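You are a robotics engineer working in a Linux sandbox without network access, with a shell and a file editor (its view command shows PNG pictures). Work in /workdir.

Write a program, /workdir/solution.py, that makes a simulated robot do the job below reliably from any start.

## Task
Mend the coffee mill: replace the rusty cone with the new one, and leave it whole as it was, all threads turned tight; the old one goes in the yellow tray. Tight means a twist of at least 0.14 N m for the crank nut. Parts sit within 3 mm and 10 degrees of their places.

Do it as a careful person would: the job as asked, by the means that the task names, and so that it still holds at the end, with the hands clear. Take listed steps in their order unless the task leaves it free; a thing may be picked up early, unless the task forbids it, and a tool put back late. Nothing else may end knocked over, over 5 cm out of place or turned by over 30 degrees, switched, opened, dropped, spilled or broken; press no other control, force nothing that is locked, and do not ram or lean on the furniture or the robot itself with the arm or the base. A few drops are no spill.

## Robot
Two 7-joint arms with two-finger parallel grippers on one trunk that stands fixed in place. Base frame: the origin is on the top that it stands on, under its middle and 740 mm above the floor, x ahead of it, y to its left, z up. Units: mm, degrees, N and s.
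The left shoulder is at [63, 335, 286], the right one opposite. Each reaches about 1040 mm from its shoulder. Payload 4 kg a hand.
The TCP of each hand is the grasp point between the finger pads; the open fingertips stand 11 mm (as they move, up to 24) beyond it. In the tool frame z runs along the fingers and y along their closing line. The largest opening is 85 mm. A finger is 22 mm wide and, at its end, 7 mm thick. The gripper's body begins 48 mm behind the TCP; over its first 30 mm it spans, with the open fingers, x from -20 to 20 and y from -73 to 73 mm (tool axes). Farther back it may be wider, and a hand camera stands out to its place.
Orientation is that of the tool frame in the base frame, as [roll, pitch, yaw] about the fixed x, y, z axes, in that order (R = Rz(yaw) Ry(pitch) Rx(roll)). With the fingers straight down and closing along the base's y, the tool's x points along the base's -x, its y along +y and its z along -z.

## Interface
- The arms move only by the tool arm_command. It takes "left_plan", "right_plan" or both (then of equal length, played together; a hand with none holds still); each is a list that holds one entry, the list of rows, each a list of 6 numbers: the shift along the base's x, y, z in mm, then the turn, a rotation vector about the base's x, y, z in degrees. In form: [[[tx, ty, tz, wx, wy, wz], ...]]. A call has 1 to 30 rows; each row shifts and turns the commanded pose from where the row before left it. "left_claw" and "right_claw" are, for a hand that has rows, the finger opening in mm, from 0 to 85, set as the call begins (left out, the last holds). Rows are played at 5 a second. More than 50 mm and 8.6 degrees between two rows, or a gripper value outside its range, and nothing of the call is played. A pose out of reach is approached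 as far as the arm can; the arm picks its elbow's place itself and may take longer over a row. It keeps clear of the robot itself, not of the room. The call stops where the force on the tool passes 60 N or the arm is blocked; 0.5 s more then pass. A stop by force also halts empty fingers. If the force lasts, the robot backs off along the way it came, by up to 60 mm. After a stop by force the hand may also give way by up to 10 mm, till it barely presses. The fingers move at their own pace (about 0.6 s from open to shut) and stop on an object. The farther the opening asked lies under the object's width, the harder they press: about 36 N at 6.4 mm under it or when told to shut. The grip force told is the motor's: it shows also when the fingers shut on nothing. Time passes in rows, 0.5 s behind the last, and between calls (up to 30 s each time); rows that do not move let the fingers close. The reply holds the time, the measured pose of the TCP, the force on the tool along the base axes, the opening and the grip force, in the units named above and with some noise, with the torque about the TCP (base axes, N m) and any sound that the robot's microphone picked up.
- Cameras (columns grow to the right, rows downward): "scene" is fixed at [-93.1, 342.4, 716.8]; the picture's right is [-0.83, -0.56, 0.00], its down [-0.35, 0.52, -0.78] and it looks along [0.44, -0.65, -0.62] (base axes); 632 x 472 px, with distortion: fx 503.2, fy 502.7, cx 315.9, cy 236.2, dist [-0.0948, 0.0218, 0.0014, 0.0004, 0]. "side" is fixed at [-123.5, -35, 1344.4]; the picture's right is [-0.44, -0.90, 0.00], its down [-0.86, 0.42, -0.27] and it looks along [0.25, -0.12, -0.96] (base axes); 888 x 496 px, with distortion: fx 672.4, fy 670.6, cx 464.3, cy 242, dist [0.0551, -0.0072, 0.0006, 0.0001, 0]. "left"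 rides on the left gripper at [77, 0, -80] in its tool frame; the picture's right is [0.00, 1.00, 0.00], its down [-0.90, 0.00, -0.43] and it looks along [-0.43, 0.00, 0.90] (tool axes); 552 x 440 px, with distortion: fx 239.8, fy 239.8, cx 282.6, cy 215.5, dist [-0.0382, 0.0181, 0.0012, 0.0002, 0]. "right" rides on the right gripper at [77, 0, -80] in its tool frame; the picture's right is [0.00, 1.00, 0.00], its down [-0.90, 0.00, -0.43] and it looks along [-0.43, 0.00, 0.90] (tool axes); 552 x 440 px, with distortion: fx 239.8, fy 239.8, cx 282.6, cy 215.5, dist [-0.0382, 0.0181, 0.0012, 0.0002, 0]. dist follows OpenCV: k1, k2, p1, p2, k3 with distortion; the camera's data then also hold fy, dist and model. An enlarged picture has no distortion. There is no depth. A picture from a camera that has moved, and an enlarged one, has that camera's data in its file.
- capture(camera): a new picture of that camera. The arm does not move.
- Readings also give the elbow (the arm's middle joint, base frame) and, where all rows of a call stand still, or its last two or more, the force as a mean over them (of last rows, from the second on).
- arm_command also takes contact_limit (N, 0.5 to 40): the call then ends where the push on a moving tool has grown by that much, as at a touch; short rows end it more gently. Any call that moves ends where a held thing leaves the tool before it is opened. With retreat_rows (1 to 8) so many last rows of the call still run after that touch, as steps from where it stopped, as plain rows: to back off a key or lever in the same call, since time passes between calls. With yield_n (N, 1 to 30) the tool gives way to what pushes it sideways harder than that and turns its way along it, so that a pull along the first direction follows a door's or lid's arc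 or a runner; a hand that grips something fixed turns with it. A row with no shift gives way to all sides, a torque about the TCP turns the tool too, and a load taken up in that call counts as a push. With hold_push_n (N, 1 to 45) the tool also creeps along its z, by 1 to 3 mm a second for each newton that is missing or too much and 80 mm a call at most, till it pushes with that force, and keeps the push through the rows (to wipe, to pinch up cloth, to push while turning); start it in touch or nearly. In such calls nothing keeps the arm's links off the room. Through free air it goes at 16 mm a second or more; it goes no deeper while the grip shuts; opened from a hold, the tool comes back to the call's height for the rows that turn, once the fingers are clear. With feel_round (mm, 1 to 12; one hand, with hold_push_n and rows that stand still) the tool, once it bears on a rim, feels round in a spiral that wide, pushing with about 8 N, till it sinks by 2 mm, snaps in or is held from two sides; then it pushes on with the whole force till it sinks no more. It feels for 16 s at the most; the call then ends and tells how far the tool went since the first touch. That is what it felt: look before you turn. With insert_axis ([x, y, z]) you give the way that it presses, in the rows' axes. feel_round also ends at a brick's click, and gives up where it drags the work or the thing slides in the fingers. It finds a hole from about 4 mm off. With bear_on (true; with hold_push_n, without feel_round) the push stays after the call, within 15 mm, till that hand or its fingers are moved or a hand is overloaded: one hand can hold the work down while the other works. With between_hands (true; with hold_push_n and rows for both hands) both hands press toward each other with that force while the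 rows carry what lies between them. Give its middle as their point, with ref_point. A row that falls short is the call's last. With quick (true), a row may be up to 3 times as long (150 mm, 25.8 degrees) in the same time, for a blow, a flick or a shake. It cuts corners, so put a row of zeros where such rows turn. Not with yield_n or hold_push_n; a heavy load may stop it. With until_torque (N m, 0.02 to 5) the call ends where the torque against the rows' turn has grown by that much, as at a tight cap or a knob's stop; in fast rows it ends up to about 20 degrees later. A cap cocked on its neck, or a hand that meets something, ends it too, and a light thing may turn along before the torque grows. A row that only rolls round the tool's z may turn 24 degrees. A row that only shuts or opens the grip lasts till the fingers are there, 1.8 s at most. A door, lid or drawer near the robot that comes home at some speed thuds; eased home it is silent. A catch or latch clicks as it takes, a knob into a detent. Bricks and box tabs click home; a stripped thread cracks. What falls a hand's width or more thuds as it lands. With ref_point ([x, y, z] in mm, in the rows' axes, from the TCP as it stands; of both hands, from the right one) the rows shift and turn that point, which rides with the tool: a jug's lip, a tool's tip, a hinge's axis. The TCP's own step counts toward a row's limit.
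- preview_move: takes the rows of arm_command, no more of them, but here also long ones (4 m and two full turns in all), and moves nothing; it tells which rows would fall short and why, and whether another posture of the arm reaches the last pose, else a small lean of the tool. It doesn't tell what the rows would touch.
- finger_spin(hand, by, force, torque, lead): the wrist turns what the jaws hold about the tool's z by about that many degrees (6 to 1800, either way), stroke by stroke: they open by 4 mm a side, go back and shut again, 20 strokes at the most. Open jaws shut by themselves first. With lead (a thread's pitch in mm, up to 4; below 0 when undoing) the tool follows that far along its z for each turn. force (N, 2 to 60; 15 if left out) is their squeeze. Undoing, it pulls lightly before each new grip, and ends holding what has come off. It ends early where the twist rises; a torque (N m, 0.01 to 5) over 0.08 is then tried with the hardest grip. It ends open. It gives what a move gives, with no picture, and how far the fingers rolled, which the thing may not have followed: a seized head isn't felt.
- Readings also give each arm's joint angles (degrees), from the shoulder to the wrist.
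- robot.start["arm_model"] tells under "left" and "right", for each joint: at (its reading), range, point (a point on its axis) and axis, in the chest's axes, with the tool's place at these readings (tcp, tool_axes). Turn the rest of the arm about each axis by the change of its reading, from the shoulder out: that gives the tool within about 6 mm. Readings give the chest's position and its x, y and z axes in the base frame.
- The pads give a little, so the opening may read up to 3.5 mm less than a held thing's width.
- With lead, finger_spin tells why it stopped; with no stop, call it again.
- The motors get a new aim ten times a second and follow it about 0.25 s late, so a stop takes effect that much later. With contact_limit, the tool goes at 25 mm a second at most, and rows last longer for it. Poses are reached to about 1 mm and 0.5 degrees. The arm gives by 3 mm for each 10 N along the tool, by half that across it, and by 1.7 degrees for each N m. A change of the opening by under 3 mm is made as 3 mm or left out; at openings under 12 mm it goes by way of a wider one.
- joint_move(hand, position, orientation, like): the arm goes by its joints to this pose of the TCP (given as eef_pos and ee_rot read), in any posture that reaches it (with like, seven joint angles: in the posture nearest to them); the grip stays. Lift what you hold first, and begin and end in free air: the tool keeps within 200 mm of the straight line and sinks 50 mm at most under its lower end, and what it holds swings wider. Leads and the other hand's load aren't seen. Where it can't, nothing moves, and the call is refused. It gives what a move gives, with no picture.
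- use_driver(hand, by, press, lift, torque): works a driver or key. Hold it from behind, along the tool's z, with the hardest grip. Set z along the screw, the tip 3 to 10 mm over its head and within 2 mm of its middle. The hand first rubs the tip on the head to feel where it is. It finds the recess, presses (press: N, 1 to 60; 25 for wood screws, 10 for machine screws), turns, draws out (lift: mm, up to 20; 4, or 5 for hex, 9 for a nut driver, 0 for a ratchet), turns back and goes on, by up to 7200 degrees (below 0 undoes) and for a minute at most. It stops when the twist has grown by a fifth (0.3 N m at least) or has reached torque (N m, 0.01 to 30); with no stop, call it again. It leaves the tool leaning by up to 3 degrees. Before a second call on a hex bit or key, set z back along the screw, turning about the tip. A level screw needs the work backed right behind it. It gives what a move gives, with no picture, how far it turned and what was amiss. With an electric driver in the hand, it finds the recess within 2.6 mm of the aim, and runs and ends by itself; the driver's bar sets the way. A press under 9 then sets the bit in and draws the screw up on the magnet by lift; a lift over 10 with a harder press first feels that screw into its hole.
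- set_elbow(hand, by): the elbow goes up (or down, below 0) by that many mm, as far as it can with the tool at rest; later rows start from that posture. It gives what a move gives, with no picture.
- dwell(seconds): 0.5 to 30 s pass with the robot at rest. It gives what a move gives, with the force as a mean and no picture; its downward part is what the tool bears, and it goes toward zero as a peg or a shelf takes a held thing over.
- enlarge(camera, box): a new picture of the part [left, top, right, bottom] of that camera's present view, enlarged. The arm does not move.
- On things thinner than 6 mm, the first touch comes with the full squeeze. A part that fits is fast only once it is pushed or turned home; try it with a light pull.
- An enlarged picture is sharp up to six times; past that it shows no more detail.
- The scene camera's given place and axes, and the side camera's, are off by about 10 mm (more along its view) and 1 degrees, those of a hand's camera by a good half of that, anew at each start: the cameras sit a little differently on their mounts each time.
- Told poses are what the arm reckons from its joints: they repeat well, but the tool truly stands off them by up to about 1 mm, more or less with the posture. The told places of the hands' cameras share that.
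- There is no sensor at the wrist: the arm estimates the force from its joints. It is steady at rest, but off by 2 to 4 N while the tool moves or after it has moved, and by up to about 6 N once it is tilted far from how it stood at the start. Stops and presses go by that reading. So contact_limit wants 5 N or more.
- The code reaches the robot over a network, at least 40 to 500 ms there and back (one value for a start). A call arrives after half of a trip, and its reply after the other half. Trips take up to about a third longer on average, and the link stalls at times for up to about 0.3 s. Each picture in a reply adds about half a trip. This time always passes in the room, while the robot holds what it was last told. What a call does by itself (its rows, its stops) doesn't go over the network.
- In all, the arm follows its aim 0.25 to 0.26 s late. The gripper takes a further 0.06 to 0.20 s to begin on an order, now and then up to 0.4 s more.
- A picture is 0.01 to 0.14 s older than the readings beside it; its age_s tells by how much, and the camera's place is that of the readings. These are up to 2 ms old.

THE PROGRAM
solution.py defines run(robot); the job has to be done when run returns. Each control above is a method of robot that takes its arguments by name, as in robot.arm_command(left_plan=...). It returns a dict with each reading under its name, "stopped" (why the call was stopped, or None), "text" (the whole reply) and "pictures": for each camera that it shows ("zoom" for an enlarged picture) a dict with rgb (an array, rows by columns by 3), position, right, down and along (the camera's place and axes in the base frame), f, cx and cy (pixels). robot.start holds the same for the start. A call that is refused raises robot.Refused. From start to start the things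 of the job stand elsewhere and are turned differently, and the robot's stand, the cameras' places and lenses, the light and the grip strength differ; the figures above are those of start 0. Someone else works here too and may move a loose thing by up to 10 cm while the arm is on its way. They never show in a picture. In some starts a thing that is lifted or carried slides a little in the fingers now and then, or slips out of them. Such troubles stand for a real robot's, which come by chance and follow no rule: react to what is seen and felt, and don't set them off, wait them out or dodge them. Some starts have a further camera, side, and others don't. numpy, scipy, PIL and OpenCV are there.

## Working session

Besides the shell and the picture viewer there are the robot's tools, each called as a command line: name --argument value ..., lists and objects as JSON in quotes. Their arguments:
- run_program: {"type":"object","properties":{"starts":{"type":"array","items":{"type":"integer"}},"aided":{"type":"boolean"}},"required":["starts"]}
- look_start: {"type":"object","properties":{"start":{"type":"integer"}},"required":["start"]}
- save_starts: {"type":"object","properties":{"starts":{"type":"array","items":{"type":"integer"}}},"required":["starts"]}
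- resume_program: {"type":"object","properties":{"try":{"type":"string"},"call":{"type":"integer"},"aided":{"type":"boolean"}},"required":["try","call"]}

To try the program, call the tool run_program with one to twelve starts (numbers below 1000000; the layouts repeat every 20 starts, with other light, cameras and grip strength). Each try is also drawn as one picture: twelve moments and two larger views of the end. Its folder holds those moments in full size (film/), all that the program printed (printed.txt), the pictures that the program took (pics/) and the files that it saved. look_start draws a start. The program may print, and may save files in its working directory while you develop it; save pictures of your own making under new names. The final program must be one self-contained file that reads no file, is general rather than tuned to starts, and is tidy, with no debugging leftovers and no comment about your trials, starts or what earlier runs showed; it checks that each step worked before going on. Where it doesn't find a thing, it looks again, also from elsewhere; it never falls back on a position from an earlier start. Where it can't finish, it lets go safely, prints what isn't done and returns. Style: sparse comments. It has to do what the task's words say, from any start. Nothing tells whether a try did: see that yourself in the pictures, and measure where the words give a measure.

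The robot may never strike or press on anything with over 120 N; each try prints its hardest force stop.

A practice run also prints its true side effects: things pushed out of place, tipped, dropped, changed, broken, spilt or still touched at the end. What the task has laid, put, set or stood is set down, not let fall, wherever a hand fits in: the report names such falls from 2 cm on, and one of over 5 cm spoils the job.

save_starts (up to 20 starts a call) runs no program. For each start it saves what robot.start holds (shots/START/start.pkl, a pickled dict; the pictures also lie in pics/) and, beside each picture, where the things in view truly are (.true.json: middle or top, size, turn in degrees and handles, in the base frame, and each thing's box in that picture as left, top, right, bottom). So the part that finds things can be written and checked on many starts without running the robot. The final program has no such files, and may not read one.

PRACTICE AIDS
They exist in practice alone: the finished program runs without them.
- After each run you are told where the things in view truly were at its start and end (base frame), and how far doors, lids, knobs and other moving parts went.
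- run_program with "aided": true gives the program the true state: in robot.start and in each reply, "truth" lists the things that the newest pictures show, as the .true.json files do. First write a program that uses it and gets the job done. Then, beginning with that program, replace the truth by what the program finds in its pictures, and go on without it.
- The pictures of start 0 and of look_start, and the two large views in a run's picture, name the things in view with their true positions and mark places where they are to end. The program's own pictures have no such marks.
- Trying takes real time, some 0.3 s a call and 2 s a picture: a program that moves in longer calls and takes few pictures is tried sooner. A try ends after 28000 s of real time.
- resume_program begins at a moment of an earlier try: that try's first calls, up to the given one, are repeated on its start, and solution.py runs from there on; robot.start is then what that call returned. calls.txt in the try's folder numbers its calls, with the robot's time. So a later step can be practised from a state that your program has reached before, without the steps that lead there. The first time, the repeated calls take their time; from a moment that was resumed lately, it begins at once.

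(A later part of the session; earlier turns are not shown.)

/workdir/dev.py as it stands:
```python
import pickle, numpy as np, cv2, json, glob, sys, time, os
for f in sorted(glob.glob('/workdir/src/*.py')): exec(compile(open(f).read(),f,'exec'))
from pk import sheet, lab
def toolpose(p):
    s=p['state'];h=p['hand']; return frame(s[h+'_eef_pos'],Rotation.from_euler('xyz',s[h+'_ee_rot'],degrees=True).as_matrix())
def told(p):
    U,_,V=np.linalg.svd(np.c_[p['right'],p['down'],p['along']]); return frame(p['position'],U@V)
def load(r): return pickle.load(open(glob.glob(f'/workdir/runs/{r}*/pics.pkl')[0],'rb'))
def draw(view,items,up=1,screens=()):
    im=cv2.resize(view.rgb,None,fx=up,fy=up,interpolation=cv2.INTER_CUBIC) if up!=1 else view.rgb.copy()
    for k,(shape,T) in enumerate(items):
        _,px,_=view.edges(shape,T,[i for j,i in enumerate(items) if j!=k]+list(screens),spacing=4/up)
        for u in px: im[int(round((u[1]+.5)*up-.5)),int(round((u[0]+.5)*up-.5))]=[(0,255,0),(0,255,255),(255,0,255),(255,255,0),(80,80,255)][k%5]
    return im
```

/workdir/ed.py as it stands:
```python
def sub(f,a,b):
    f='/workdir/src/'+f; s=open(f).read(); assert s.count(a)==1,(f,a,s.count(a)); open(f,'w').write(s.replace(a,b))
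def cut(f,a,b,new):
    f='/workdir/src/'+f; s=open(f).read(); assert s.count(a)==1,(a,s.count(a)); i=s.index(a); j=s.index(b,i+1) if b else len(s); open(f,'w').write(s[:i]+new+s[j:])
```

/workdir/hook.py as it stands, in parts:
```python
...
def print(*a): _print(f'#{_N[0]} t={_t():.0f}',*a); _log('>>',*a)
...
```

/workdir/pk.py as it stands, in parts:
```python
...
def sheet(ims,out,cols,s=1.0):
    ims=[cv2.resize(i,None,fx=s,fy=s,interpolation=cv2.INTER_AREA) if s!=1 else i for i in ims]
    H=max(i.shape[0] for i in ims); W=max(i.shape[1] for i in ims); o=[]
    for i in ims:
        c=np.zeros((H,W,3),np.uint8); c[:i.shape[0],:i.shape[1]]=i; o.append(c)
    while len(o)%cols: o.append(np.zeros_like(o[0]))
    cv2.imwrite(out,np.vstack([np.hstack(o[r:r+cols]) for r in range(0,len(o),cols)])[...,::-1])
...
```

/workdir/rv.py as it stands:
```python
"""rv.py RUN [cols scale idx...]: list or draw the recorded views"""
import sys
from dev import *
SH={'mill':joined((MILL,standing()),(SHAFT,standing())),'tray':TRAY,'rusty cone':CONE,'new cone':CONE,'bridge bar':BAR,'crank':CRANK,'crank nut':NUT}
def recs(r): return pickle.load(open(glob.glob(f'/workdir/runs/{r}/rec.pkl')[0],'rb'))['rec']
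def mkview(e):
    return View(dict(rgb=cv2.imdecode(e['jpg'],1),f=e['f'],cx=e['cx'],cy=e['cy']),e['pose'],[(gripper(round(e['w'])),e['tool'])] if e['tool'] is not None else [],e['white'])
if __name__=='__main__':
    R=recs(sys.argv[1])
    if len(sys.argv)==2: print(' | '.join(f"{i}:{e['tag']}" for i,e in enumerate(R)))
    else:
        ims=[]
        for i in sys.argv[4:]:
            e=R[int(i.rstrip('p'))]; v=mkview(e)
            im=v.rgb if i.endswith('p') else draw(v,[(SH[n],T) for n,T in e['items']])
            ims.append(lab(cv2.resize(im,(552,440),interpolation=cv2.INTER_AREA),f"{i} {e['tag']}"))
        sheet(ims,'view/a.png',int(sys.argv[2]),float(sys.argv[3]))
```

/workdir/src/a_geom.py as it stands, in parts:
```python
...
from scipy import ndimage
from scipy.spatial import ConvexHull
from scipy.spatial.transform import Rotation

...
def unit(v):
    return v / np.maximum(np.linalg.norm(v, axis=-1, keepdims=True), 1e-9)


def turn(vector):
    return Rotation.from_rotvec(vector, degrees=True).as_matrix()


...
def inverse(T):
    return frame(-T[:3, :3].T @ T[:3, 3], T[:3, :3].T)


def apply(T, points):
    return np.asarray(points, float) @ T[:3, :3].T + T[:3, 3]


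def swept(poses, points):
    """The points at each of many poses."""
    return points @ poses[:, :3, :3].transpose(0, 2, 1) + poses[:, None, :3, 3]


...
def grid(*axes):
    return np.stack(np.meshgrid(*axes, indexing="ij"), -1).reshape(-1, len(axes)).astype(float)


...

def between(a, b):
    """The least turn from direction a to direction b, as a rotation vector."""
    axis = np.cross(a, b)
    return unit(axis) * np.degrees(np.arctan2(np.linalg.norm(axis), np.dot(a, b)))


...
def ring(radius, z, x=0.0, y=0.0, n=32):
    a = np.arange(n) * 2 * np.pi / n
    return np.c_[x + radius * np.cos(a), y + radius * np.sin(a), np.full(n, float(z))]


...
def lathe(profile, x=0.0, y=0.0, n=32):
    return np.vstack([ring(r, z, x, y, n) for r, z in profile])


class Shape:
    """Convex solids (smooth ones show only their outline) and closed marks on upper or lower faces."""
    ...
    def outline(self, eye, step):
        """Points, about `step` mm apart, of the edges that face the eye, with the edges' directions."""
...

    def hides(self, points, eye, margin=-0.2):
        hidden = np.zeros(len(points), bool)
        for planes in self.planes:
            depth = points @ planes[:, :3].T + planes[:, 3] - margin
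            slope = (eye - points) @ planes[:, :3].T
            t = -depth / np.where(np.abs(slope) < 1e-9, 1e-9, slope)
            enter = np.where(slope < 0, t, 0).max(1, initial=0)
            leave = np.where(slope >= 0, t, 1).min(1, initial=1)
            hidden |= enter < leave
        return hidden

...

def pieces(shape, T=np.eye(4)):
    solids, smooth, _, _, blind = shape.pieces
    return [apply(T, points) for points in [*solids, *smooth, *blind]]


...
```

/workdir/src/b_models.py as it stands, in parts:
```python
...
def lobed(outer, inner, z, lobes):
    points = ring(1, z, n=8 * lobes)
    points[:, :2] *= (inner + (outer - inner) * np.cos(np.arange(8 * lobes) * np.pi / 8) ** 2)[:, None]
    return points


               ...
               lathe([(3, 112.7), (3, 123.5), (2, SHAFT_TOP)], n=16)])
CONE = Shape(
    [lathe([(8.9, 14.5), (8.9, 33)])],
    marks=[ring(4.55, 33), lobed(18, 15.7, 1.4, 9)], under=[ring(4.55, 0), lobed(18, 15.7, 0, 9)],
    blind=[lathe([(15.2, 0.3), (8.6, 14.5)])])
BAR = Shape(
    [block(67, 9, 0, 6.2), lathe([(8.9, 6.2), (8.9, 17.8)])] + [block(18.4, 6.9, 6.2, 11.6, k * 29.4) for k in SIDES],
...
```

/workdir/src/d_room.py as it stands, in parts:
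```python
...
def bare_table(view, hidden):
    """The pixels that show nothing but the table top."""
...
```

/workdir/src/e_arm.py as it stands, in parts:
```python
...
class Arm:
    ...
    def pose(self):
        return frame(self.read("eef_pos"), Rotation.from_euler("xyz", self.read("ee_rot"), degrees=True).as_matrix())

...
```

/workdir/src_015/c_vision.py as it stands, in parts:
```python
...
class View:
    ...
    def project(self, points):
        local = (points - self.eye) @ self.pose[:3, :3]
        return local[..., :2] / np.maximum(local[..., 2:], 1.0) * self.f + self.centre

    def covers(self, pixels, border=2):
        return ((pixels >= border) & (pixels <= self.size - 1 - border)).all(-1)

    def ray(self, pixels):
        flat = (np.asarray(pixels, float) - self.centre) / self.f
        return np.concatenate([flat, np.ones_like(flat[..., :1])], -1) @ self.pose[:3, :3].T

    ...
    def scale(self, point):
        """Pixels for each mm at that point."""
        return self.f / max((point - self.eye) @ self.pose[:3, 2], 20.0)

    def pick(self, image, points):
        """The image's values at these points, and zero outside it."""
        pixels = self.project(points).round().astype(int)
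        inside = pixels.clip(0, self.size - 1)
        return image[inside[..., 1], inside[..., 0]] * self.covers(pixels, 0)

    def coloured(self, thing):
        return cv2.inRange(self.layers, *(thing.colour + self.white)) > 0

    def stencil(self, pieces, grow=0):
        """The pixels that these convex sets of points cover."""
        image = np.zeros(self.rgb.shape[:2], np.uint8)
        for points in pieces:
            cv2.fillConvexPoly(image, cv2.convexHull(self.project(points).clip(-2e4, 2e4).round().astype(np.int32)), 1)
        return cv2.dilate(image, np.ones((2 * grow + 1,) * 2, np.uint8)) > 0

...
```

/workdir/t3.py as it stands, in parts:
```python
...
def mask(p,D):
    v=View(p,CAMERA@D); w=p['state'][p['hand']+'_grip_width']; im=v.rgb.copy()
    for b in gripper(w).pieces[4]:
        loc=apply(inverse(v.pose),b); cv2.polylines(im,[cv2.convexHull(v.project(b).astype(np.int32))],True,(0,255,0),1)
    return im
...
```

```bash
cd /workdir; cat hook_drop.py; cat dd.py; python - <<'E'
import pickle
D=pickle.load(open('drops_all.pkl','rb'))
for i,d in enumerate(D): print(i,d['start'],d['part'],d['height'],d['truth'], len(d['views']))
print(D[0].keys(), D[0]['views'][0].keys())
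E
```

```text
# ---- drop survey
import os as _os
_S=int(_os.getcwd().split('start')[-1]); _rng=np.random.default_rng(_S+1000); _DATA=[]
def _truth(J,arm,part):
    n=_NAMES.get(part.name,part.name); _TR.pop(n,None)
    arm.enlarge([0,0,552,440])
    if n not in _TR: J.robot.capture(camera='scene')
    return _TR.get(n)
def _drops(J,part,over_mill,tries):
    for k in range(tries):
        for _ in range(6):
            if any(a.part for a in J.arms): break
            try: J.take(part,'aside')
            except Dropped as e: print('real slip',e); break
            except Hindered as e: print('trouble',e)
        arm=next((a for a in J.arms if a.part),None)
        if arm:
            if over_mill:
                r=_rng.choice([_rng.uniform(0,2),_rng.uniform(3,40),_rng.uniform(3,40)])
                T=shifted(J.mill.pose@standing(z=_rng.uniform(138,160),yaw=bearing((inverse(J.mill.pose)@arm.pose@arm.held)[:,0])+_rng.uniform(-10,10)),heading(_rng.uniform(0,360))*r)
            else:
                r=0; T=shifted(J.plan(part,'aside')[3],Z*_rng.uniform(50,160))
            J.travel(arm,T@inverse(arm.held)); arm.release(round(part.width+4)); arm.play([arm.aim]*4); 
            arm.line(shifted(arm.aim,Z*40),claw=60)
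        else: arm=J.arm; T=part.pose; r=-1
        t=_truth(J,arm,part)
        if t is None: print('DROP',part.name,'lost'); part.pose=None; return False
        c=np.array(t['centre']); off=np.linalg.norm(c[:2]-apply(T,part.shape.middle)[:2])
        print(f"DROP {part.name} mill={over_mill} r={r:.0f} z={T[2,3]:.0f} -> off {off:.0f} tilt {t['tilt']} z {t['foot_top_z']} axis {np.linalg.norm(c[:2]-J.mill.pose[:2,3]):.0f}")
        U=standing(yaw=t['yaw']); U=shifted(U,(c-apply(U,part.shape.middle))*[1,1,0])
        up=t['tilt']<4 and t['foot_top_z'][0]<2
        seated=t['tilt']<8 and np.linalg.norm((U-J.mill.pose)[:2,3])<3 and part.round and (part is J.nut or t['foot_top_z'][0]<52)
        if up: part.pose=U; continue
        part.pose=None; eyes=[]; views=[]
        if c[2]<45: J.room.block(c,part.shape.radius+5,45)
        for _ in range(3):
            try: a=J.go_and_see(c*[1,1,0]+Z*(70 if c[2]>45 else 0),230,eyes)
            except Hindered as e: print('trouble',e); continue
            v=a.see_all(sharp=True); eyes.append(v.eye); views.append(_REC[-1])
            _keep('close',a.see(c+block(1,1,-1,1)*part.shape.radius*0.8,10),[]); views.append(_REC[-1])
        _DATA.append(dict(part=part.name,truth=_TR.get(_NAMES.get(part.name,part.name)),views=views,start=_S,over=over_mill,fell=T,height=J.room.height.copy(),seats={p.name:p.seat for p in J.things[2:]}))
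        _pk.dump(_DATA,open('drops.pkl','wb')); _REC.clear()
        if seated:
            if part is J.nut: J.set_nut(NUT_LOOSE)
            part.pose=J.mill.pose@part.seat; J.mounted.append(part); continue
        return c[2]<45 or part is J.nut
    if part in J.mounted: J.bring(part,'aside')
    return True
def _plan(J):
    i=_S%8
    if i!=3: _drops(J,J.new,False,4)
    J.persist(J.undo_nut)
    _drops(J,J.nut,i%4!=3,4)
    _drops(J,J.crank,i%4==0,4) and _drops(J,J.bar,i%4==1,4) and _drops(J,J.rusty,i!=3,4) and i==3 and _drops(J,J.new,True,4)
Job.steps=lambda J:[('survey',J.survey),('study',lambda:J.persist(J.study_mill)),('drops',lambda:_plan(J))]
from rv import *
def alldrops():
    out=[]
    for f in sorted(glob.glob('runs/01[67]_*/drops.pkl')): out+=pickle.load(open(f,'rb'))
    return out
if __name__=='__main__':
    D=alldrops(); keep=[]; seen=set()
    for d in D:
        t=d['truth']; key=(d['start'],d['part'],t['tilt'],tuple(np.round(np.array(t['centre'])/5)))
        if key in seen or not d['views']: continue
        seen.add(key); keep.append(d)
    pickle.dump(keep,open('drops_all.pkl','wb'))
    for i,d in enumerate(keep):
        t=d['truth']; m=d['views'][0]['world']['mill']
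        print(i,d['start'],d['part'],t['tilt'],t['foot_top_z'],'axis',round(np.linalg.norm(np.array(t['centre'][:2])-m[:2,3])),len(d['views']),end=' | ')
0 11 crank nut [[290. 290. 290. ... 290. 290. 290.]
 [290. 290. 290. ... 290. 290. 290.]
 [290. 290. 290. ... 290. 290. 290.]
 ...
 [290. 290. 290. ... 290. 290. 290.]
 [290. 290. 290. ... 290. 290. 290.]
 [290. 290. 290. ... 290. 290. 290.]] {'name': 'crank nut', 'centre': [282.0, -128.0, 10.0], 'size': [27.0, 27.0, 20.0], 'yaw': 41.0, 'tilt': 180, 'foot_top_z': [0.0, 21.0]} 6
1 11 crank [[290. 290. 290. ... 290. 290. 290.]
 [290. 290. 290. ... 290. 290. 290.]
 [290. 290. 290. ... 290. 290. 290.]
 ...
 [290. 290. 290. ... 290. 290. 290.]
 [290. 290. 290. ... 290. 290. 290.]
 [290. 290. 290. ... 290. 290. 290.]] {'name': 'mill crank', 'centre': [358.0, -50.0, 12.0], 'size': [97.0, 25.0, 40.0], 'yaw': 90.0, 'tilt': 77, 'foot_top_z': [-7.0, 31.0]} 6
2 11 bridge bar [[290. 290. 290. ... 290. 290. 290.]
 [290. 290. 290. ... 290. 290. 290.]
 [290. 290. 290. ... 290. 290. 290.]
 ...
 [290. 290. 290. ... 290. 290. 290.]
 [290. 290. 290. ... 290. 290. 290.]
 [290. 290. 290. ... 290. 290. 290.]] {'name': 'bridge bar', 'centre': [204.0, 36.0, 9.0], 'size': [134.0, 18.0, 18.0], 'yaw': -102.0, 'tilt': 90, 'foot_top_z': [0.0, 18.0]} 6
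3 13 new cone [[290. 290. 290. ... 290. 290. 290.]
 [290. 290. 290. ... 290. 290. 290.]
 [290. 290. 290. ... 290. 290. 290.]
 ...
 [290. 290. 290. ... 290. 290. 290.]
 [290. 290. 290. ... 290. 290. 290.]
 [290. 290. 290. ... 290. 290. 290.]] {'name': 'new cone', 'centre': [292.0, 51.0, 13.0], 'size': [34.0, 34.0, 33.0], 'yaw': 23.0, 'tilt': 106, 'foot_top_z': [-14.0, 39.0]} 4
4 13 crank nut [[290. 290. 290. ... 290. 290. 290.]
 [290. 290. 290. ... 290. 290. 290.]
 [290. 290. 290. ... 290. 290. 290.]
 ...
 [290. 290. 290. ... 290. 290. 290.]
 [290. 290. 290. ... 290. 290. 290.]
 [290. 290. 290. ... 290. 290. 290.]] {'name': 'crank nut', 'centre': [187.0, 125.0, 74.0], 'size': [27.0, 27.0, 20.0], 'yaw': 7.0, 'tilt': 122, 'foot_top_z': [55.0, 93.0]} 6
5 13 crank [[290. 290. 290. ... 290. 290. 290.]
 [290. 290. 290. ... 290. 290. 290.]
 [290. 290. 290. ... 290. 290. 290.]
 ...
 [290. 290. 290. ... 290. 290. 290.]
 [290. 290. 290. ... 290. 290. 290.]
 [290. 290. 290. ... 290. 290. 290.]] {'name': 'mill crank', 'centre': [358.0, 302.0, 12.0], 'size': [97.0, 25.0, 40.0], 'yaw': -40.0, 'tilt': 77, 'foot_top_z': [-7.0, 31.0]} 6
6 13 bridge bar [[290. 290. 290. ... 290. 290. 290.]
 [290. 290. 290. ... 290. 290. 290.]
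 [290. 290. 290. ... 290. 290. 290.]
 ...
 [290. 290. 290. ... 290. 290. 290.]
 [290. 290. 290. ... 290. 290. 290.]
 [290. 290. 290. ... 290. 290. 290.]] {'name': 'bridge bar', 'centre': [184.0, 118.0, 95.0], 'size': [134.0, 18.0, 18.0], 'yaw': -24.0, 'tilt': 15, 'foot_top_z': [84.0, 106.0]} 6
7 14 crank nut [[290. 290. 290. ... 290. 290. 290.]
 [290. 290. 290. ... 290. 290. 290.]
 [290. 290. 290. ... 290. 290. 290.]
 ...
 [290. 290. 290. ... 290. 290. 290.]
 [290. 290. 290. ... 290. 290. 290.]
 [290. 290. 290. ... 290. 290. 290.]] {'name': 'crank nut', 'centre': [198.0, 63.0, 74.0], 'size': [27.0, 27.0, 20.0], 'yaw': 173.0, 'tilt': 128, 'foot_top_z': [53.0, 96.0]} 6
8 15 crank nut [[290. 290. 290. ... 290. 290. 290.]
 [290. 290. 290. ... 290. 290. 290.]
 [290. 290. 290. ... 290. 290. 290.]
 ...
 [290. 290. 290. ... 290. 290. 290.]
 [290. 290. 290. ... 290. 290. 290.]
 [290. 290. 290. ... 290. 290. 290.]] {'name': 'crank nut', 'centre': [156.0, -127.0, 10.0], 'size': [27.0, 27.0, 20.0], 'yaw': 34.0, 'tilt': 180, 'foot_top_z': [0.0, 21.0]} 6
9 15 crank [[290. 290. 290. ... 290. 290. 290.]
 [290. 290. 290. ... 290. 290. 290.]
 [290. 290. 290. ... 290. 290. 290.]
 ...
 [290. 290. 290. ... 290. 290. 290.]
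 [290. 290. 290. ... 290. 290. 290.]
 [290. 290. 290. ... 290. 290. 290.]] {'name': 'mill crank', 'centre': [295.0, 56.0, 24.0], 'size': [97.0, 25.0, 40.0], 'yaw': 19.0, 'tilt': 9, 'foot_top_z': [-3.0, 51.0]} 6
10 15 bridge bar [[290. 290. 290. ... 290. 290. 290.]
 [290. 290. 290. ... 290. 290. 290.]
 [290. 290. 290. ... 290. 290. 290.]
 ...
 [290. 290. 290. ... 290. 290. 290.]
 [290. 290. 290. ... 290. 290. 290.]
 [290. 290. 290. ... 290. 290. 290.]] {'name': 'bridge bar', 'centre': [374.0, 140.0, 9.0], 'size': [134.0, 18.0, 18.0], 'yaw': -58.0, 'tilt': 90, 'foot_top_z': [0.0, 18.0]} 6
11 15 rusty cone [[290. 290. 290. ... 290. 290. 290.]
 [290. 290. 290. ... 290. 290. 290.]
 [290. 290. 290. ... 290. 290. 290.]
 ...
 [290. 290. 290. ... 290. 290. 290.]
 [290. 290. 290. ... 290. 290. 290.]
 [290. 290. 290. ... 290. 290. 290.]] {'name': 'rusty cone', 'centre': [196.0, -29.0, 83.0], 'size': [34.0, 34.0, 33.0], 'yaw': -49.0, 'tilt': 64, 'foot_top_z': [58.0, 107.0]} 6
12 16 crank nut [[290. 290. 290. ... 290. 290. 290.]
 [290. 290. 290. ... 290. 290. 290.]
 [290. 290. 290. ... 290. 290. 290.]
 ...
 [290. 290. 290. ... 290. 290. 290.]
 [290. 290. 290. ... 290. 290. 290.]
 [290. 290. 290. ... 290. 290. 290.]] {'name': 'crank nut', 'centre': [229.0, 3.0, 131.0], 'size': [27.0, 27.0, 20.0], 'yaw': -38.0, 'tilt': 0, 'foot_top_z': [120.0, 141.0]} 6
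13 16 crank nut [[290. 290. 290. ... 290. 290. 290.]
 [290. 290. 290. ... 290. 290. 290.]
 [290. 290. 290. ... 290. 290. 290.]
 ...
 [290. 290. 290. ... 290. 290. 290.]
 [290. 290. 290. ... 290. 290. 290.]
 [290. 290. 290. ... 290. 290. 290.]] {'name': 'crank nut', 'centre': [209.0, 27.0, 111.0], 'size': [27.0, 27.0, 20.0], 'yaw': 167.0, 'tilt': 90, 'foot_top_z': [93.0, 128.0]} 6
14 16 crank [[290. 290. 290. ... 290. 290. 290.]
 [290. 290. 290. ... 290. 290. 290.]
 [290. 290. 290. ... 290. 290. 290.]
 ...
 [290. 290. 290. ... 290. 290. 290.]
 [290. 290. 290. ... 290. 290. 290.]
 [290. 290. 290. ... 290. 290. 290.]] {'name': 'mill crank', 'centre': [195.0, -20.0, 118.0], 'size': [97.0, 25.0, 40.0], 'yaw': -146.0, 'tilt': 6, 'foot_top_z': [93.0, 144.0]} 6
15 17 crank nut [[290. 290. 290. ... 290. 290. 290.]
 [290. 290. 290. ... 290. 290. 290.]
 [290. 290. 290. ... 290. 290. 290.]
 ...
 [290. 290. 290. ... 290. 290. 290.]
 [290. 290. 290. ... 290. 290. 290.]
 [290. 290. 290. ... 290. 290. 290.]] {'name': 'crank nut', 'centre': [252.0, 37.0, 78.0], 'size': [27.0, 27.0, 20.0], 'yaw': 47.0, 'tilt': 5, 'foot_top_z': [66.0, 89.0]} 6
16 17 crank [[290. 290. 290. ... 290. 290. 290.]
 [290. 290. 290. ... 290. 290. 290.]
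 [290. 290. 290. ... 290. 290. 290.]
 ...
 [290. 290. 290. ... 290. 290. 290.]
 [290. 290. 290. ... 290. 290. 290.]
 [290. 290. 290. ... 290. 290. 290.]] {'name': 'mill crank', 'centre': [226.0, 169.0, 12.0], 'size': [97.0, 25.0, 40.0], 'yaw': -164.0, 'tilt': 77, 'foot_top_z': [-7.0, 31.0]} 6
17 17 bridge bar [[290. 290. 290. ... 290. 290. 290.]
 [290. 290. 290. ... 290. 290. 290.]
 [290. 290. 290. ... 290. 290. 290.]
 ...
 [290. 290. 290. ... 290. 290. 290.]
 [290. 290. 290. ... 290. 290. 290.]
 [290. 290. 290. ... 290. 290. 290.]] {'name': 'bridge bar', 'centre': [354.0, 121.0, 9.0], 'size': [134.0, 18.0, 18.0], 'yaw': 38.0, 'tilt': 180, 'foot_top_z': [0.0, 18.0]} 6
18 17 rusty cone [[290. 290. 290. ... 290. 290. 290.]
 [290. 290. 290. ... 290. 290. 290.]
 [290. 290. 290. ... 290. 290. 290.]
 ...
 [290. 290. 290. ... 290. 290. 290.]
 [290. 290. 290. ... 290. 290. 290.]
 [290. 290. 290. ... 290. 290. 290.]] {'name': 'rusty cone', 'centre': [260.0, 16.0, 67.0], 'size': [34.0, 34.0, 33.0], 'yaw': 27.0, 'tilt': 0, 'foot_top_z': [50.0, 83.0]} 6
19 18 crank nut [[290. 290. 290. ... 290. 290. 290.]
 [290. 290. 290. ... 290. 290. 290.]
 [290. 290. 290. ... 290. 290. 290.]
 ...
 [290. 290. 290. ... 290. 290. 290.]
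 [290. 290. 290. ... 290. 290. 290.]
 [290. 290. 290. ... 290. 290. 290.]] {'name': 'crank nut', 'centre': [213.0, 89.0, 74.0], 'size': [27.0, 27.0, 20.0], 'yaw': -155.0, 'tilt': 123, 'foot_top_z': [53.0, 96.0]} 6
20 18 crank [[290. 290. 290. ... 290. 290. 290.]
 [290. 290. 290. ... 290. 290. 290.]
 [290. 290. 290. ... 290. 290. 290.]
 ...
 [290. 290. 290. ... 290. 290. 290.]
 [290. 290. 290. ... 290. 290. 290.]
 [290. 290. 290. ... 290. 290. 290.]] {'name': 'mill crank', 'centre': [303.0, 108.0, 12.0], 'size': [97.0, 25.0, 40.0], 'yaw': -95.0, 'tilt': 77, 'foot_top_z': [-7.0, 31.0]} 6
21 19 crank nut [[290. 290. 290. ... 290. 290. 290.]
 [290. 290. 290. ... 290. 290. 290.]
 [290. 290. 290. ... 290. 290. 290.]
 ...
 [290. 290. 290. ... 290. 290. 290.]
 [290. 290. 290. ... 290. 290. 290.]
 [290. 290. 290. ... 290. 290. 290.]] {'name': 'crank nut', 'centre': [321.0, -43.0, 10.0], 'size': [27.0, 27.0, 20.0], 'yaw': 71.0, 'tilt': 180, 'foot_top_z': [0.0, 21.0]} 6
22 19 crank [[290. 290. 290. ... 290. 290. 290.]
 [290. 290. 290. ... 290. 290. 290.]
 [290. 290. 290. ... 290. 290. 290.]
 ...
 [290. 290. 290. ... 290. 290. 290.]
 [290. 290. 290. ... 290. 290. 290.]
 [290. 290. 290. ... 290. 290. 290.]] {'name': 'mill crank', 'centre': [220.0, -169.0, 23.0], 'size': [97.0, 25.0, 40.0], 'yaw': 141.0, 'tilt': 82, 'foot_top_z': [-7.0, 54.0]} 6
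23 19 new cone [[290. 290. 290. ... 290. 290. 290.]
 [290. 290. 290. ... 290. 290. 290.]
 [290. 290. 290. ... 290. 290. 290.]
 ...
 [290. 290. 290. ... 290. 290. 290.]
 [290. 290. 290. ... 290. 290. 290.]
 [290. 290. 290. ... 290. 290. 290.]] {'name': 'new cone', 'centre': [216.0, -30.0, 67.0], 'size': [34.0, 34.0, 33.0], 'yaw': -136.0, 'tilt': 0, 'foot_top_z': [50.0, 83.0]} 6
24 19 new cone [[290. 290. 290. ... 290. 290. 290.]
 [290. 290. 290. ... 290. 290. 290.]
 [290. 290. 290. ... 290. 290. 290.]
 ...
 [290. 290. 290. ... 290. 290. 290.]
 [290. 290. 290. ... 290. 290. 290.]
 [290. 290. 290. ... 290. 290. 290.]] {'name': 'new cone', 'centre': [235.0, -21.0, 87.0], 'size': [34.0, 34.0, 33.0], 'yaw': -169.0, 'tilt': 37, 'foot_top_z': [62.0, 112.0]} 6
25 2 crank nut [[290. 290. 290. ... 290. 290. 290.]
 [290. 290. 290. ... 290. 290. 290.]
 [290. 290. 290. ... 290. 290. 290.]
 ...
 [290. 290. 290. ... 290. 290. 290.]
 [290. 290. 290. ... 290. 290. 290.]
 [290. 290. 290. ... 290. 290. 290.]] {'name': 'crank nut', 'centre': [152.0, -123.0, 74.0], 'size': [27.0, 27.0, 20.0], 'yaw': 79.0, 'tilt': 113, 'foot_top_z': [53.0, 95.0]} 6
26 2 crank [[290. 290. 290. ... 290. 290. 290.]
 [290. 290. 290. ... 290. 290. 290.]
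 [290. 290. 290. ... 290. 290. 290.]
 ...
 [290. 290. 290. ... 290. 290. 290.]
 [290. 290. 290. ... 290. 290. 290.]
 [290. 290. 290. ... 290. 290. 290.]] {'name': 'mill crank', 'centre': [320.0, -51.0, 11.0], 'size': [97.0, 25.0, 40.0], 'yaw': -52.0, 'tilt': 163, 'foot_top_z': [-23.0, 44.0]} 6
27 2 bridge bar [[290. 290. 290. ... 290. 290. 290.]
 [290. 290. 290. ... 290. 290. 290.]
 [290. 290. 290. ... 290. 290. 290.]
 ...
 [290. 290. 290. ... 290. 290. 290.]
 [290. 290. 290. ... 290. 290. 290.]
 [290. 290. 290. ... 290. 290. 290.]] {'name': 'bridge bar', 'centre': [272.0, -191.0, 9.0], 'size': [134.0, 18.0, 18.0], 'yaw': -15.0, 'tilt': 180, 'foot_top_z': [0.0, 18.0]} 6
28 2 rusty cone [[290. 290. 290. ... 290. 290. 290.]
 [290. 290. 290. ... 290. 290. 290.]
 [290. 290. 290. ... 290. 290. 290.]
 ...
 [290. 290. 290. ... 290. 290. 290.]
 [290. 290. 290. ... 290. 290. 290.]
 [290. 290. 290. ... 290. 290. 290.]] {'name': 'rusty cone', 'centre': [132.0, -117.0, 67.0], 'size': [34.0, 34.0, 33.0], 'yaw': -92.0, 'tilt': 0, 'foot_top_z': [50.0, 83.0]} 6
29 2 rusty cone [[290. 290. 290. ... 290. 290. 290.]
 [290. 290. 290. ... 290. 290. 290.]
 [290. 290. 290. ... 290. 290. 290.]
 ...
 [290. 290. 290. ... 290. 290. 290.]
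 [290. 290. 290. ... 290. 290. 290.]
 [290. 290. 290. ... 290. 290. 290.]] {'name': 'rusty cone', 'centre': [133.0, -117.0, 67.0], 'size': [34.0, 34.0, 33.0], 'yaw': -95.0, 'tilt': 0, 'foot_top_z': [50.0, 83.0]} 6
30 32 crank [[290. 290. 290. ... 290. 290. 290.]
 [290. 290. 290. ... 290. 290. 290.]
 [290. 290. 290. ... 290. 290. 290.]
 ...
 [290. 290. 290. ... 290. 290. 290.]
 [290. 290. 290. ... 290. 290. 290.]
 [290. 290. 290. ... 290. 290. 290.]] {'name': 'mill crank', 'centre': [160.0, 181.0, 12.0], 'size': [97.0, 25.0, 40.0], 'yaw': -94.0, 'tilt': 77, 'foot_top_z': [-7.0, 31.0]} 6
31 32 rusty cone [[290. 290. 290. ... 290. 290. 290.]
 [290. 290. 290. ... 290. 290. 290.]
 [290. 290. 290. ... 290. 290. 290.]
 ...
 [290. 290. 290. ... 290. 290. 290.]
 [290. 290. 290. ... 290. 290. 290.]
 [290. 290. 290. ... 290. 290. 290.]] {'name': 'rusty cone', 'centre': [180.0, 47.0, 67.0], 'size': [34.0, 34.0, 33.0], 'yaw': -108.0, 'tilt': 0, 'foot_top_z': [50.0, 83.0]} 6
32 32 rusty cone [[290. 290. 290. ... 290. 290. 290.]
 [290. 290. 290. ... 290. 290. 290.]
 [290. 290. 290. ... 290. 290. 290.]
 ...
 [290. 290. 290. ... 290. 290. 290.]
 [290. 290. 290. ... 290. 290. 290.]
 [290. 290. 290. ... 290. 290. 290.]] {'name': 'rusty cone', 'centre': [195.0, 32.0, 87.0], 'size': [34.0, 34.0, 33.0], 'yaw': -118.0, 'tilt': 38, 'foot_top_z': [60.0, 114.0]} 6
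33 33 crank nut [[290. 290. 290. ... 290. 290. 290.]
 [290. 290. 290. ... 290. 290. 290.]
 [290. 290. 290. ... 290. 290. 290.]
 ...
 [290. 290. 290. ... 290. 290. 290.]
 [290. 290. 290. ... 290. 290. 290.]
 [290. 290. 290. ... 290. 290. 290.]] {'name': 'crank nut', 'centre': [188.0, 121.0, 78.0], 'size': [27.0, 27.0, 20.0], 'yaw': -101.0, 'tilt': 13, 'foot_top_z': [64.0, 92.0]} 6
34 33 crank [[290. 290. 290. ... 290. 290. 290.]
 [290. 290. 290. ... 290. 290. 290.]
 [290. 290. 290. ... 290. 290. 290.]
 ...
 [290. 290. 290. ... 290. 290. 290.]
 [290. 290. 290. ... 290. 290. 290.]
 [290. 290. 290. ... 290. 290. 290.]] {'name': 'mill crank', 'centre': [364.0, 210.0, 12.0], 'size': [97.0, 25.0, 40.0], 'yaw': -89.0, 'tilt': 77, 'foot_top_z': [-7.0, 31.0]} 6
35 33 bridge bar [[290. 290. 290. ... 290. 290. 290.]
 [290. 290. 290. ... 290. 290. 290.]
 [290. 290. 290. ... 290. 290. 290.]
 ...
 [290. 290. 290. ... 290. 290. 290.]
 [290. 290. 290. ... 290. 290. 290.]
 [290. 290. 290. ... 290. 290. 290.]] {'name': 'bridge bar', 'centre': [205.0, 135.0, 104.0], 'size': [134.0, 18.0, 18.0], 'yaw': -25.0, 'tilt': 0, 'foot_top_z': [95.0, 113.0]} 6
dict_keys(['part', 'truth', 'views', 'start', 'over', 'fell', 'height', 'seats']) dict_keys(['tag', 'jpg', 'f', 'cx', 'cy', 'pose', 'white', 'tool', 'w', 'items', 'world', 'truth', 'mounted'])
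```

```bash
cd /workdir; cat > v1.py <<'E'
from rv import *
D=pickle.load(open('drops_all.pkl','rb'))
ims=[]
for i,k in [(3,1),(3,3),(11,1),(11,3),(11,5),(24,1),(24,3),(32,3)]:
    v=mkview(D[i]['views'][k]); ims.append(lab(cv2.resize(v.rgb,(552,440),interpolation=cv2.INTER_AREA),f'{i} {k} f{v.f:.0f}'))
sheet(ims,'view/a.png',4,0.75)
E
python v1.py
```

```text
(no output)
```

View /workdir/view/a.png

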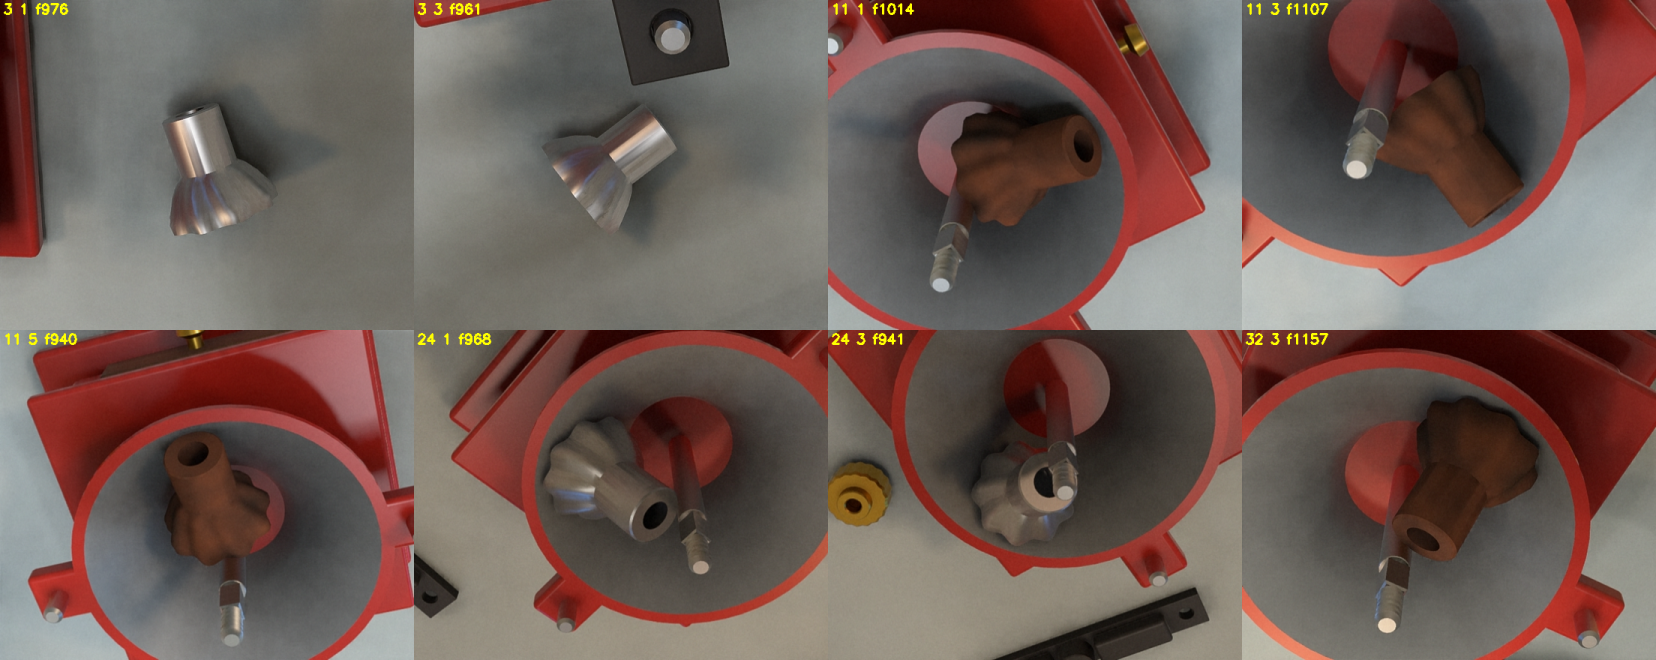

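```bash
cd /workdir; cp -r src src_017; python - <<'E'
from ed import *
sub('a_geom.py','from scipy.spatial import ConvexHull\n','from scipy.spatial import ConvexHull, cKDTree\n')
sub('a_geom.py','def between(a, b):','''def sphere(n):
    z, a = np.linspace(1, -1, n), np.arange(n) * 2.39996
    return np.c_[np.sqrt(1 - z * z) * np.cos(a), np.sqrt(1 - z * z) * np.sin(a), z]


COMPASS = cKDTree(sphere(900))


def between(a, b):''')
cut('a_geom.py','    def hides(self, points, eye','def pieces(shape','''    def first_hit(self, eye, rays, margin=0.0):
        """The multiple of each ray at which it meets the shape."""
        first = np.full(len(rays), np.inf)
        for planes in self.planes:
            slope = rays @ planes[:, :3].T
            t = (margin - planes[:, :3] @ eye - planes[:, 3]) / np.where(np.abs(slope) < 1e-9, 1e-9, slope)
            enter = np.where(slope < 0, t, 0).max(1, initial=0)
            first = np.minimum(first, np.where(enter < np.where(slope >= 0, t, np.inf).min(1), enter, np.inf))
        return first

    def hides(self, points, eye, margin=-0.2):
        return self.first_hit(eye, points - eye, margin) < 1

    def gap(self, points, most):
        """About how far each point lies outside the shape, up to `most`."""
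        gap = np.full(len(points), float(most))
        for planes, (low, high) in zip(self.planes, self.boxes):
            near = np.flatnonzero(((points > low - most) & (points < high + most)).all(1))
            gap[near] = np.minimum(gap[near], (points[near] @ planes[:, :3].T + planes[:, 3]).max(1))
        return gap


''')
cut('b_models.py','CONE = Shape(','BAR = Shape(','''CONE = Shape(
    [lathe([(8.9, 14.5), (8.9, 33)])],
    smooth=[np.vstack([lobed(r, 0.87 * r, z, 9) for r, z in ((18, 0), (17.5, 3.5), (15.2, 9), (11.5, 13.2), (9, 14.5))])],
    marks=[ring(4.55, 33), lobed(18, 15.7, 1.4, 9)], under=[ring(4.55, 0), lobed(18, 15.7, 0, 9)])
''')
E
cat > src/c_wfind.py <<'E'


# ---------------------------------------------------------------- finding a part that lies any way up

RANDOM = np.random.default_rng(1)


@lru_cache(maxsize=None)
def sketches(shape):
    """For each direction of the compass, points of the edges that show from there, and their directions."""
    drawn = []
    for eye in shape.middle + 250 * COMPASS.data:
        points, along, _, _ = shape.outline(eye, shape.radius / 16)
        shown = np.flatnonzero(~shape.hides(points, eye))
        shown = shown[np.linspace(0, len(shown) - 1, 64).astype(int)]
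        drawn.append([points[shown], along[shown]])
    return np.array(drawn)


class Sight:
    """A view, made ready for rating many poses of a part that lies among known things."""

    def __init__(self, view, part, known, hidden):
        self.view, self.part, self.known = view, part, known
        self.bare = bare_table(view, hidden)
        self.mask = view.coloured(part) & ~self.bare & ~hidden
        pixels = grid(*(np.arange(1, n, 3) for n in view.size[::-1]))[:, ::-1]
        rays = view.ray(pixels)
        depth = view.eye[2] / np.maximum(-rays[:, 2], 0.05)
        for shape, T in known:
            on = np.flatnonzero(view.pick(view.stencil([apply(T, shape.bulk)]), view.eye + 100 * rays))
            depth[on] = np.minimum(depth[on], shape.first_hit(apply(inverse(T), view.eye), rays[on] @ T[:3, :3]))
        self.depth = cv2.resize(depth.reshape(-1, len(range(1, view.size[0], 3))), view.size, interpolation=0) * ~hidden

    def look_up(self, points):
        """The pixel of each point, and whether it is in plain view."""
        pixels = self.view.project(points).round().astype(int)
        u, v = np.moveaxis(pixels.clip(0, self.view.size - 1), -1, 0)
        return (v, u), self.view.covers(pixels) & ((points - self.view.eye) @ self.view.pose[:3, 2] < self.depth[v, u] + 3)

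    def tint(self, poses):
        at, shown = self.look_up(swept(poses, self.part.tinted))
        return ((self.mask[at] & shown).sum(1) + 0.3) / (shown.sum(1) + 1)

    def rate(self, poses, blur):
        """How well the picture bears out each pose; `blur` is in mm."""
        view, shape, scores = self.view, self.part.shape, []
        field = view.field(blur * view.scale(poses[:, :3, 3].mean(0)))
        for some in np.array_split(poses, len(poses) // 2000 + 1):
            eyes = np.einsum("nji,nj->ni", some[:, :3, :3], view.eye - some[:, :3, 3]) - shape.middle
            points, along = np.moveaxis(sketches(shape)[COMPASS.query(unit(eyes))[1]], 1, 0)
            world = swept(some, points)
            du, dv = np.moveaxis(unit(view.project(swept(some, points + along)) - view.project(world)), -1, 0)
            at, shown = self.look_up(world)
            met = (field[at] * np.stack([dv * dv - du * du, -2 * du * dv], -1)).sum(-1)
            edges = (met * shown).sum(1) / (0.6 * shown.sum(1) + 0.4 * shown.shape[1])
            scores.append(edges * np.minimum(0.2 + self.tint(some), 0.9))
        return np.concatenate(scores)

    def guesses(self, centre, reach, n):
        """Poses that put the part on pixels of its colour: at rest on the table, or any way up before a known thing."""
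        part, view = self.part, self.view
        v, u = np.nonzero(self.mask)
        rays, depth = view.ray(np.c_[u, v]), self.depth[v, u]
        near = np.flatnonzero(np.linalg.norm((view.eye + rays * depth[:, None] - centre)[:, :2], axis=1) < reach)
        if len(near) < 20:
            return np.zeros((0, 4, 4))
        chosen = RANDOM.choice(near, n)
        rays, depth = rays[chosen], depth[chosen] - RANDOM.uniform(4, 45, n)
        poses = np.array(part.rests)[RANDOM.integers(len(part.rests), size=n)]
        poses[:, :3, :3] = turn(Z * RANDOM.uniform(0, 360, (n, 1))) @ poses[:, :3, :3]
        odd = RANDOM.random(n) < 0.5
        poses[odd, :3, :3] = turn(RANDOM.normal(size=(odd.sum(), 3)) * part.wobble) @ poses[odd, :3, :3]
        anchors = swept(poses, part.tinted[RANDOM.integers(len(part.tinted), size=(n, 1))])[:, 0]
        depth[~odd] = ((anchors[:, 2] - view.eye[2]) / rays[:, 2])[~odd]
        poses[:, :3, 3] += view.eye + rays * depth[:, None] - anchors
        return poses[self.tint(poses) > 0.5]


def distinct(part, poses, scores, count):
    """The best poses, leaving out those that are nearly the same as a better one."""
    poses = poses[np.argsort(-scores)[:3000]]
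    marks = swept(poses, part.shape.middle + np.array([-12 * Z, 12 * Z, (0 if part.round else 30) * X]))
    left, kept = np.ones(len(poses), bool), []
    while left.any() and len(kept) < count:
        kept.append(left.argmax())
        left &= np.linalg.norm(marks - marks[kept[-1]], axis=2).max(1) > 6
    return poses[kept]


def climb(sights, seeds, spreads):
    """Improve each seed by trying poses near it, within ever smaller spreads in mm. Gives poses and scores."""
    part, n = sights[0].part, 60
    middle, extent = part.tinted.mean(0), np.ptp(part.shape.bulk, axis=0)
    for spread in spreads:
        poses = np.repeat(seeds, n, 0)
        size = spread * RANDOM.uniform(0.2, 1, (len(poses), 1)) * (np.arange(len(poses)) % n > 0)[:, None]
        anchors = swept(poses, middle[None])[:, 0]
        steps = RANDOM.normal(size=(3, len(poses), 3)) * size
        poses[:, :3, :3] = poses[:, :3, :3] @ turn(steps[0] * 200 / np.sqrt(extent @ extent - extent ** 2))
        anchors += 0.6 * steps[1] + 2 * steps[2][:, :1] * unit(anchors - sights[0].view.eye)
        poses[:, :3, 3] = anchors - poses[:, :3, :3] @ middle
        poses[:, 2, 3] -= swept(poses, part.hull)[..., 2].min(1).clip(max=0)
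        scores = np.mean([sight.rate(poses, max(0.5 * spread, 0.5)) for sight in sights], 0).reshape(-1, n)
        seeds = poses.reshape(-1, n, 4, 4)[np.arange(len(seeds)), scores.argmax(1)]
    return seeds, scores.max(1)
E
grep -n "holds" src/*.py | cut -c1-150
```

```text
src/d_room.py:96:            around = shape.holds(local, 10)
src/d_room.py:98:            touch[close[around]] |= shape.holds(local[around], 1.5)
```

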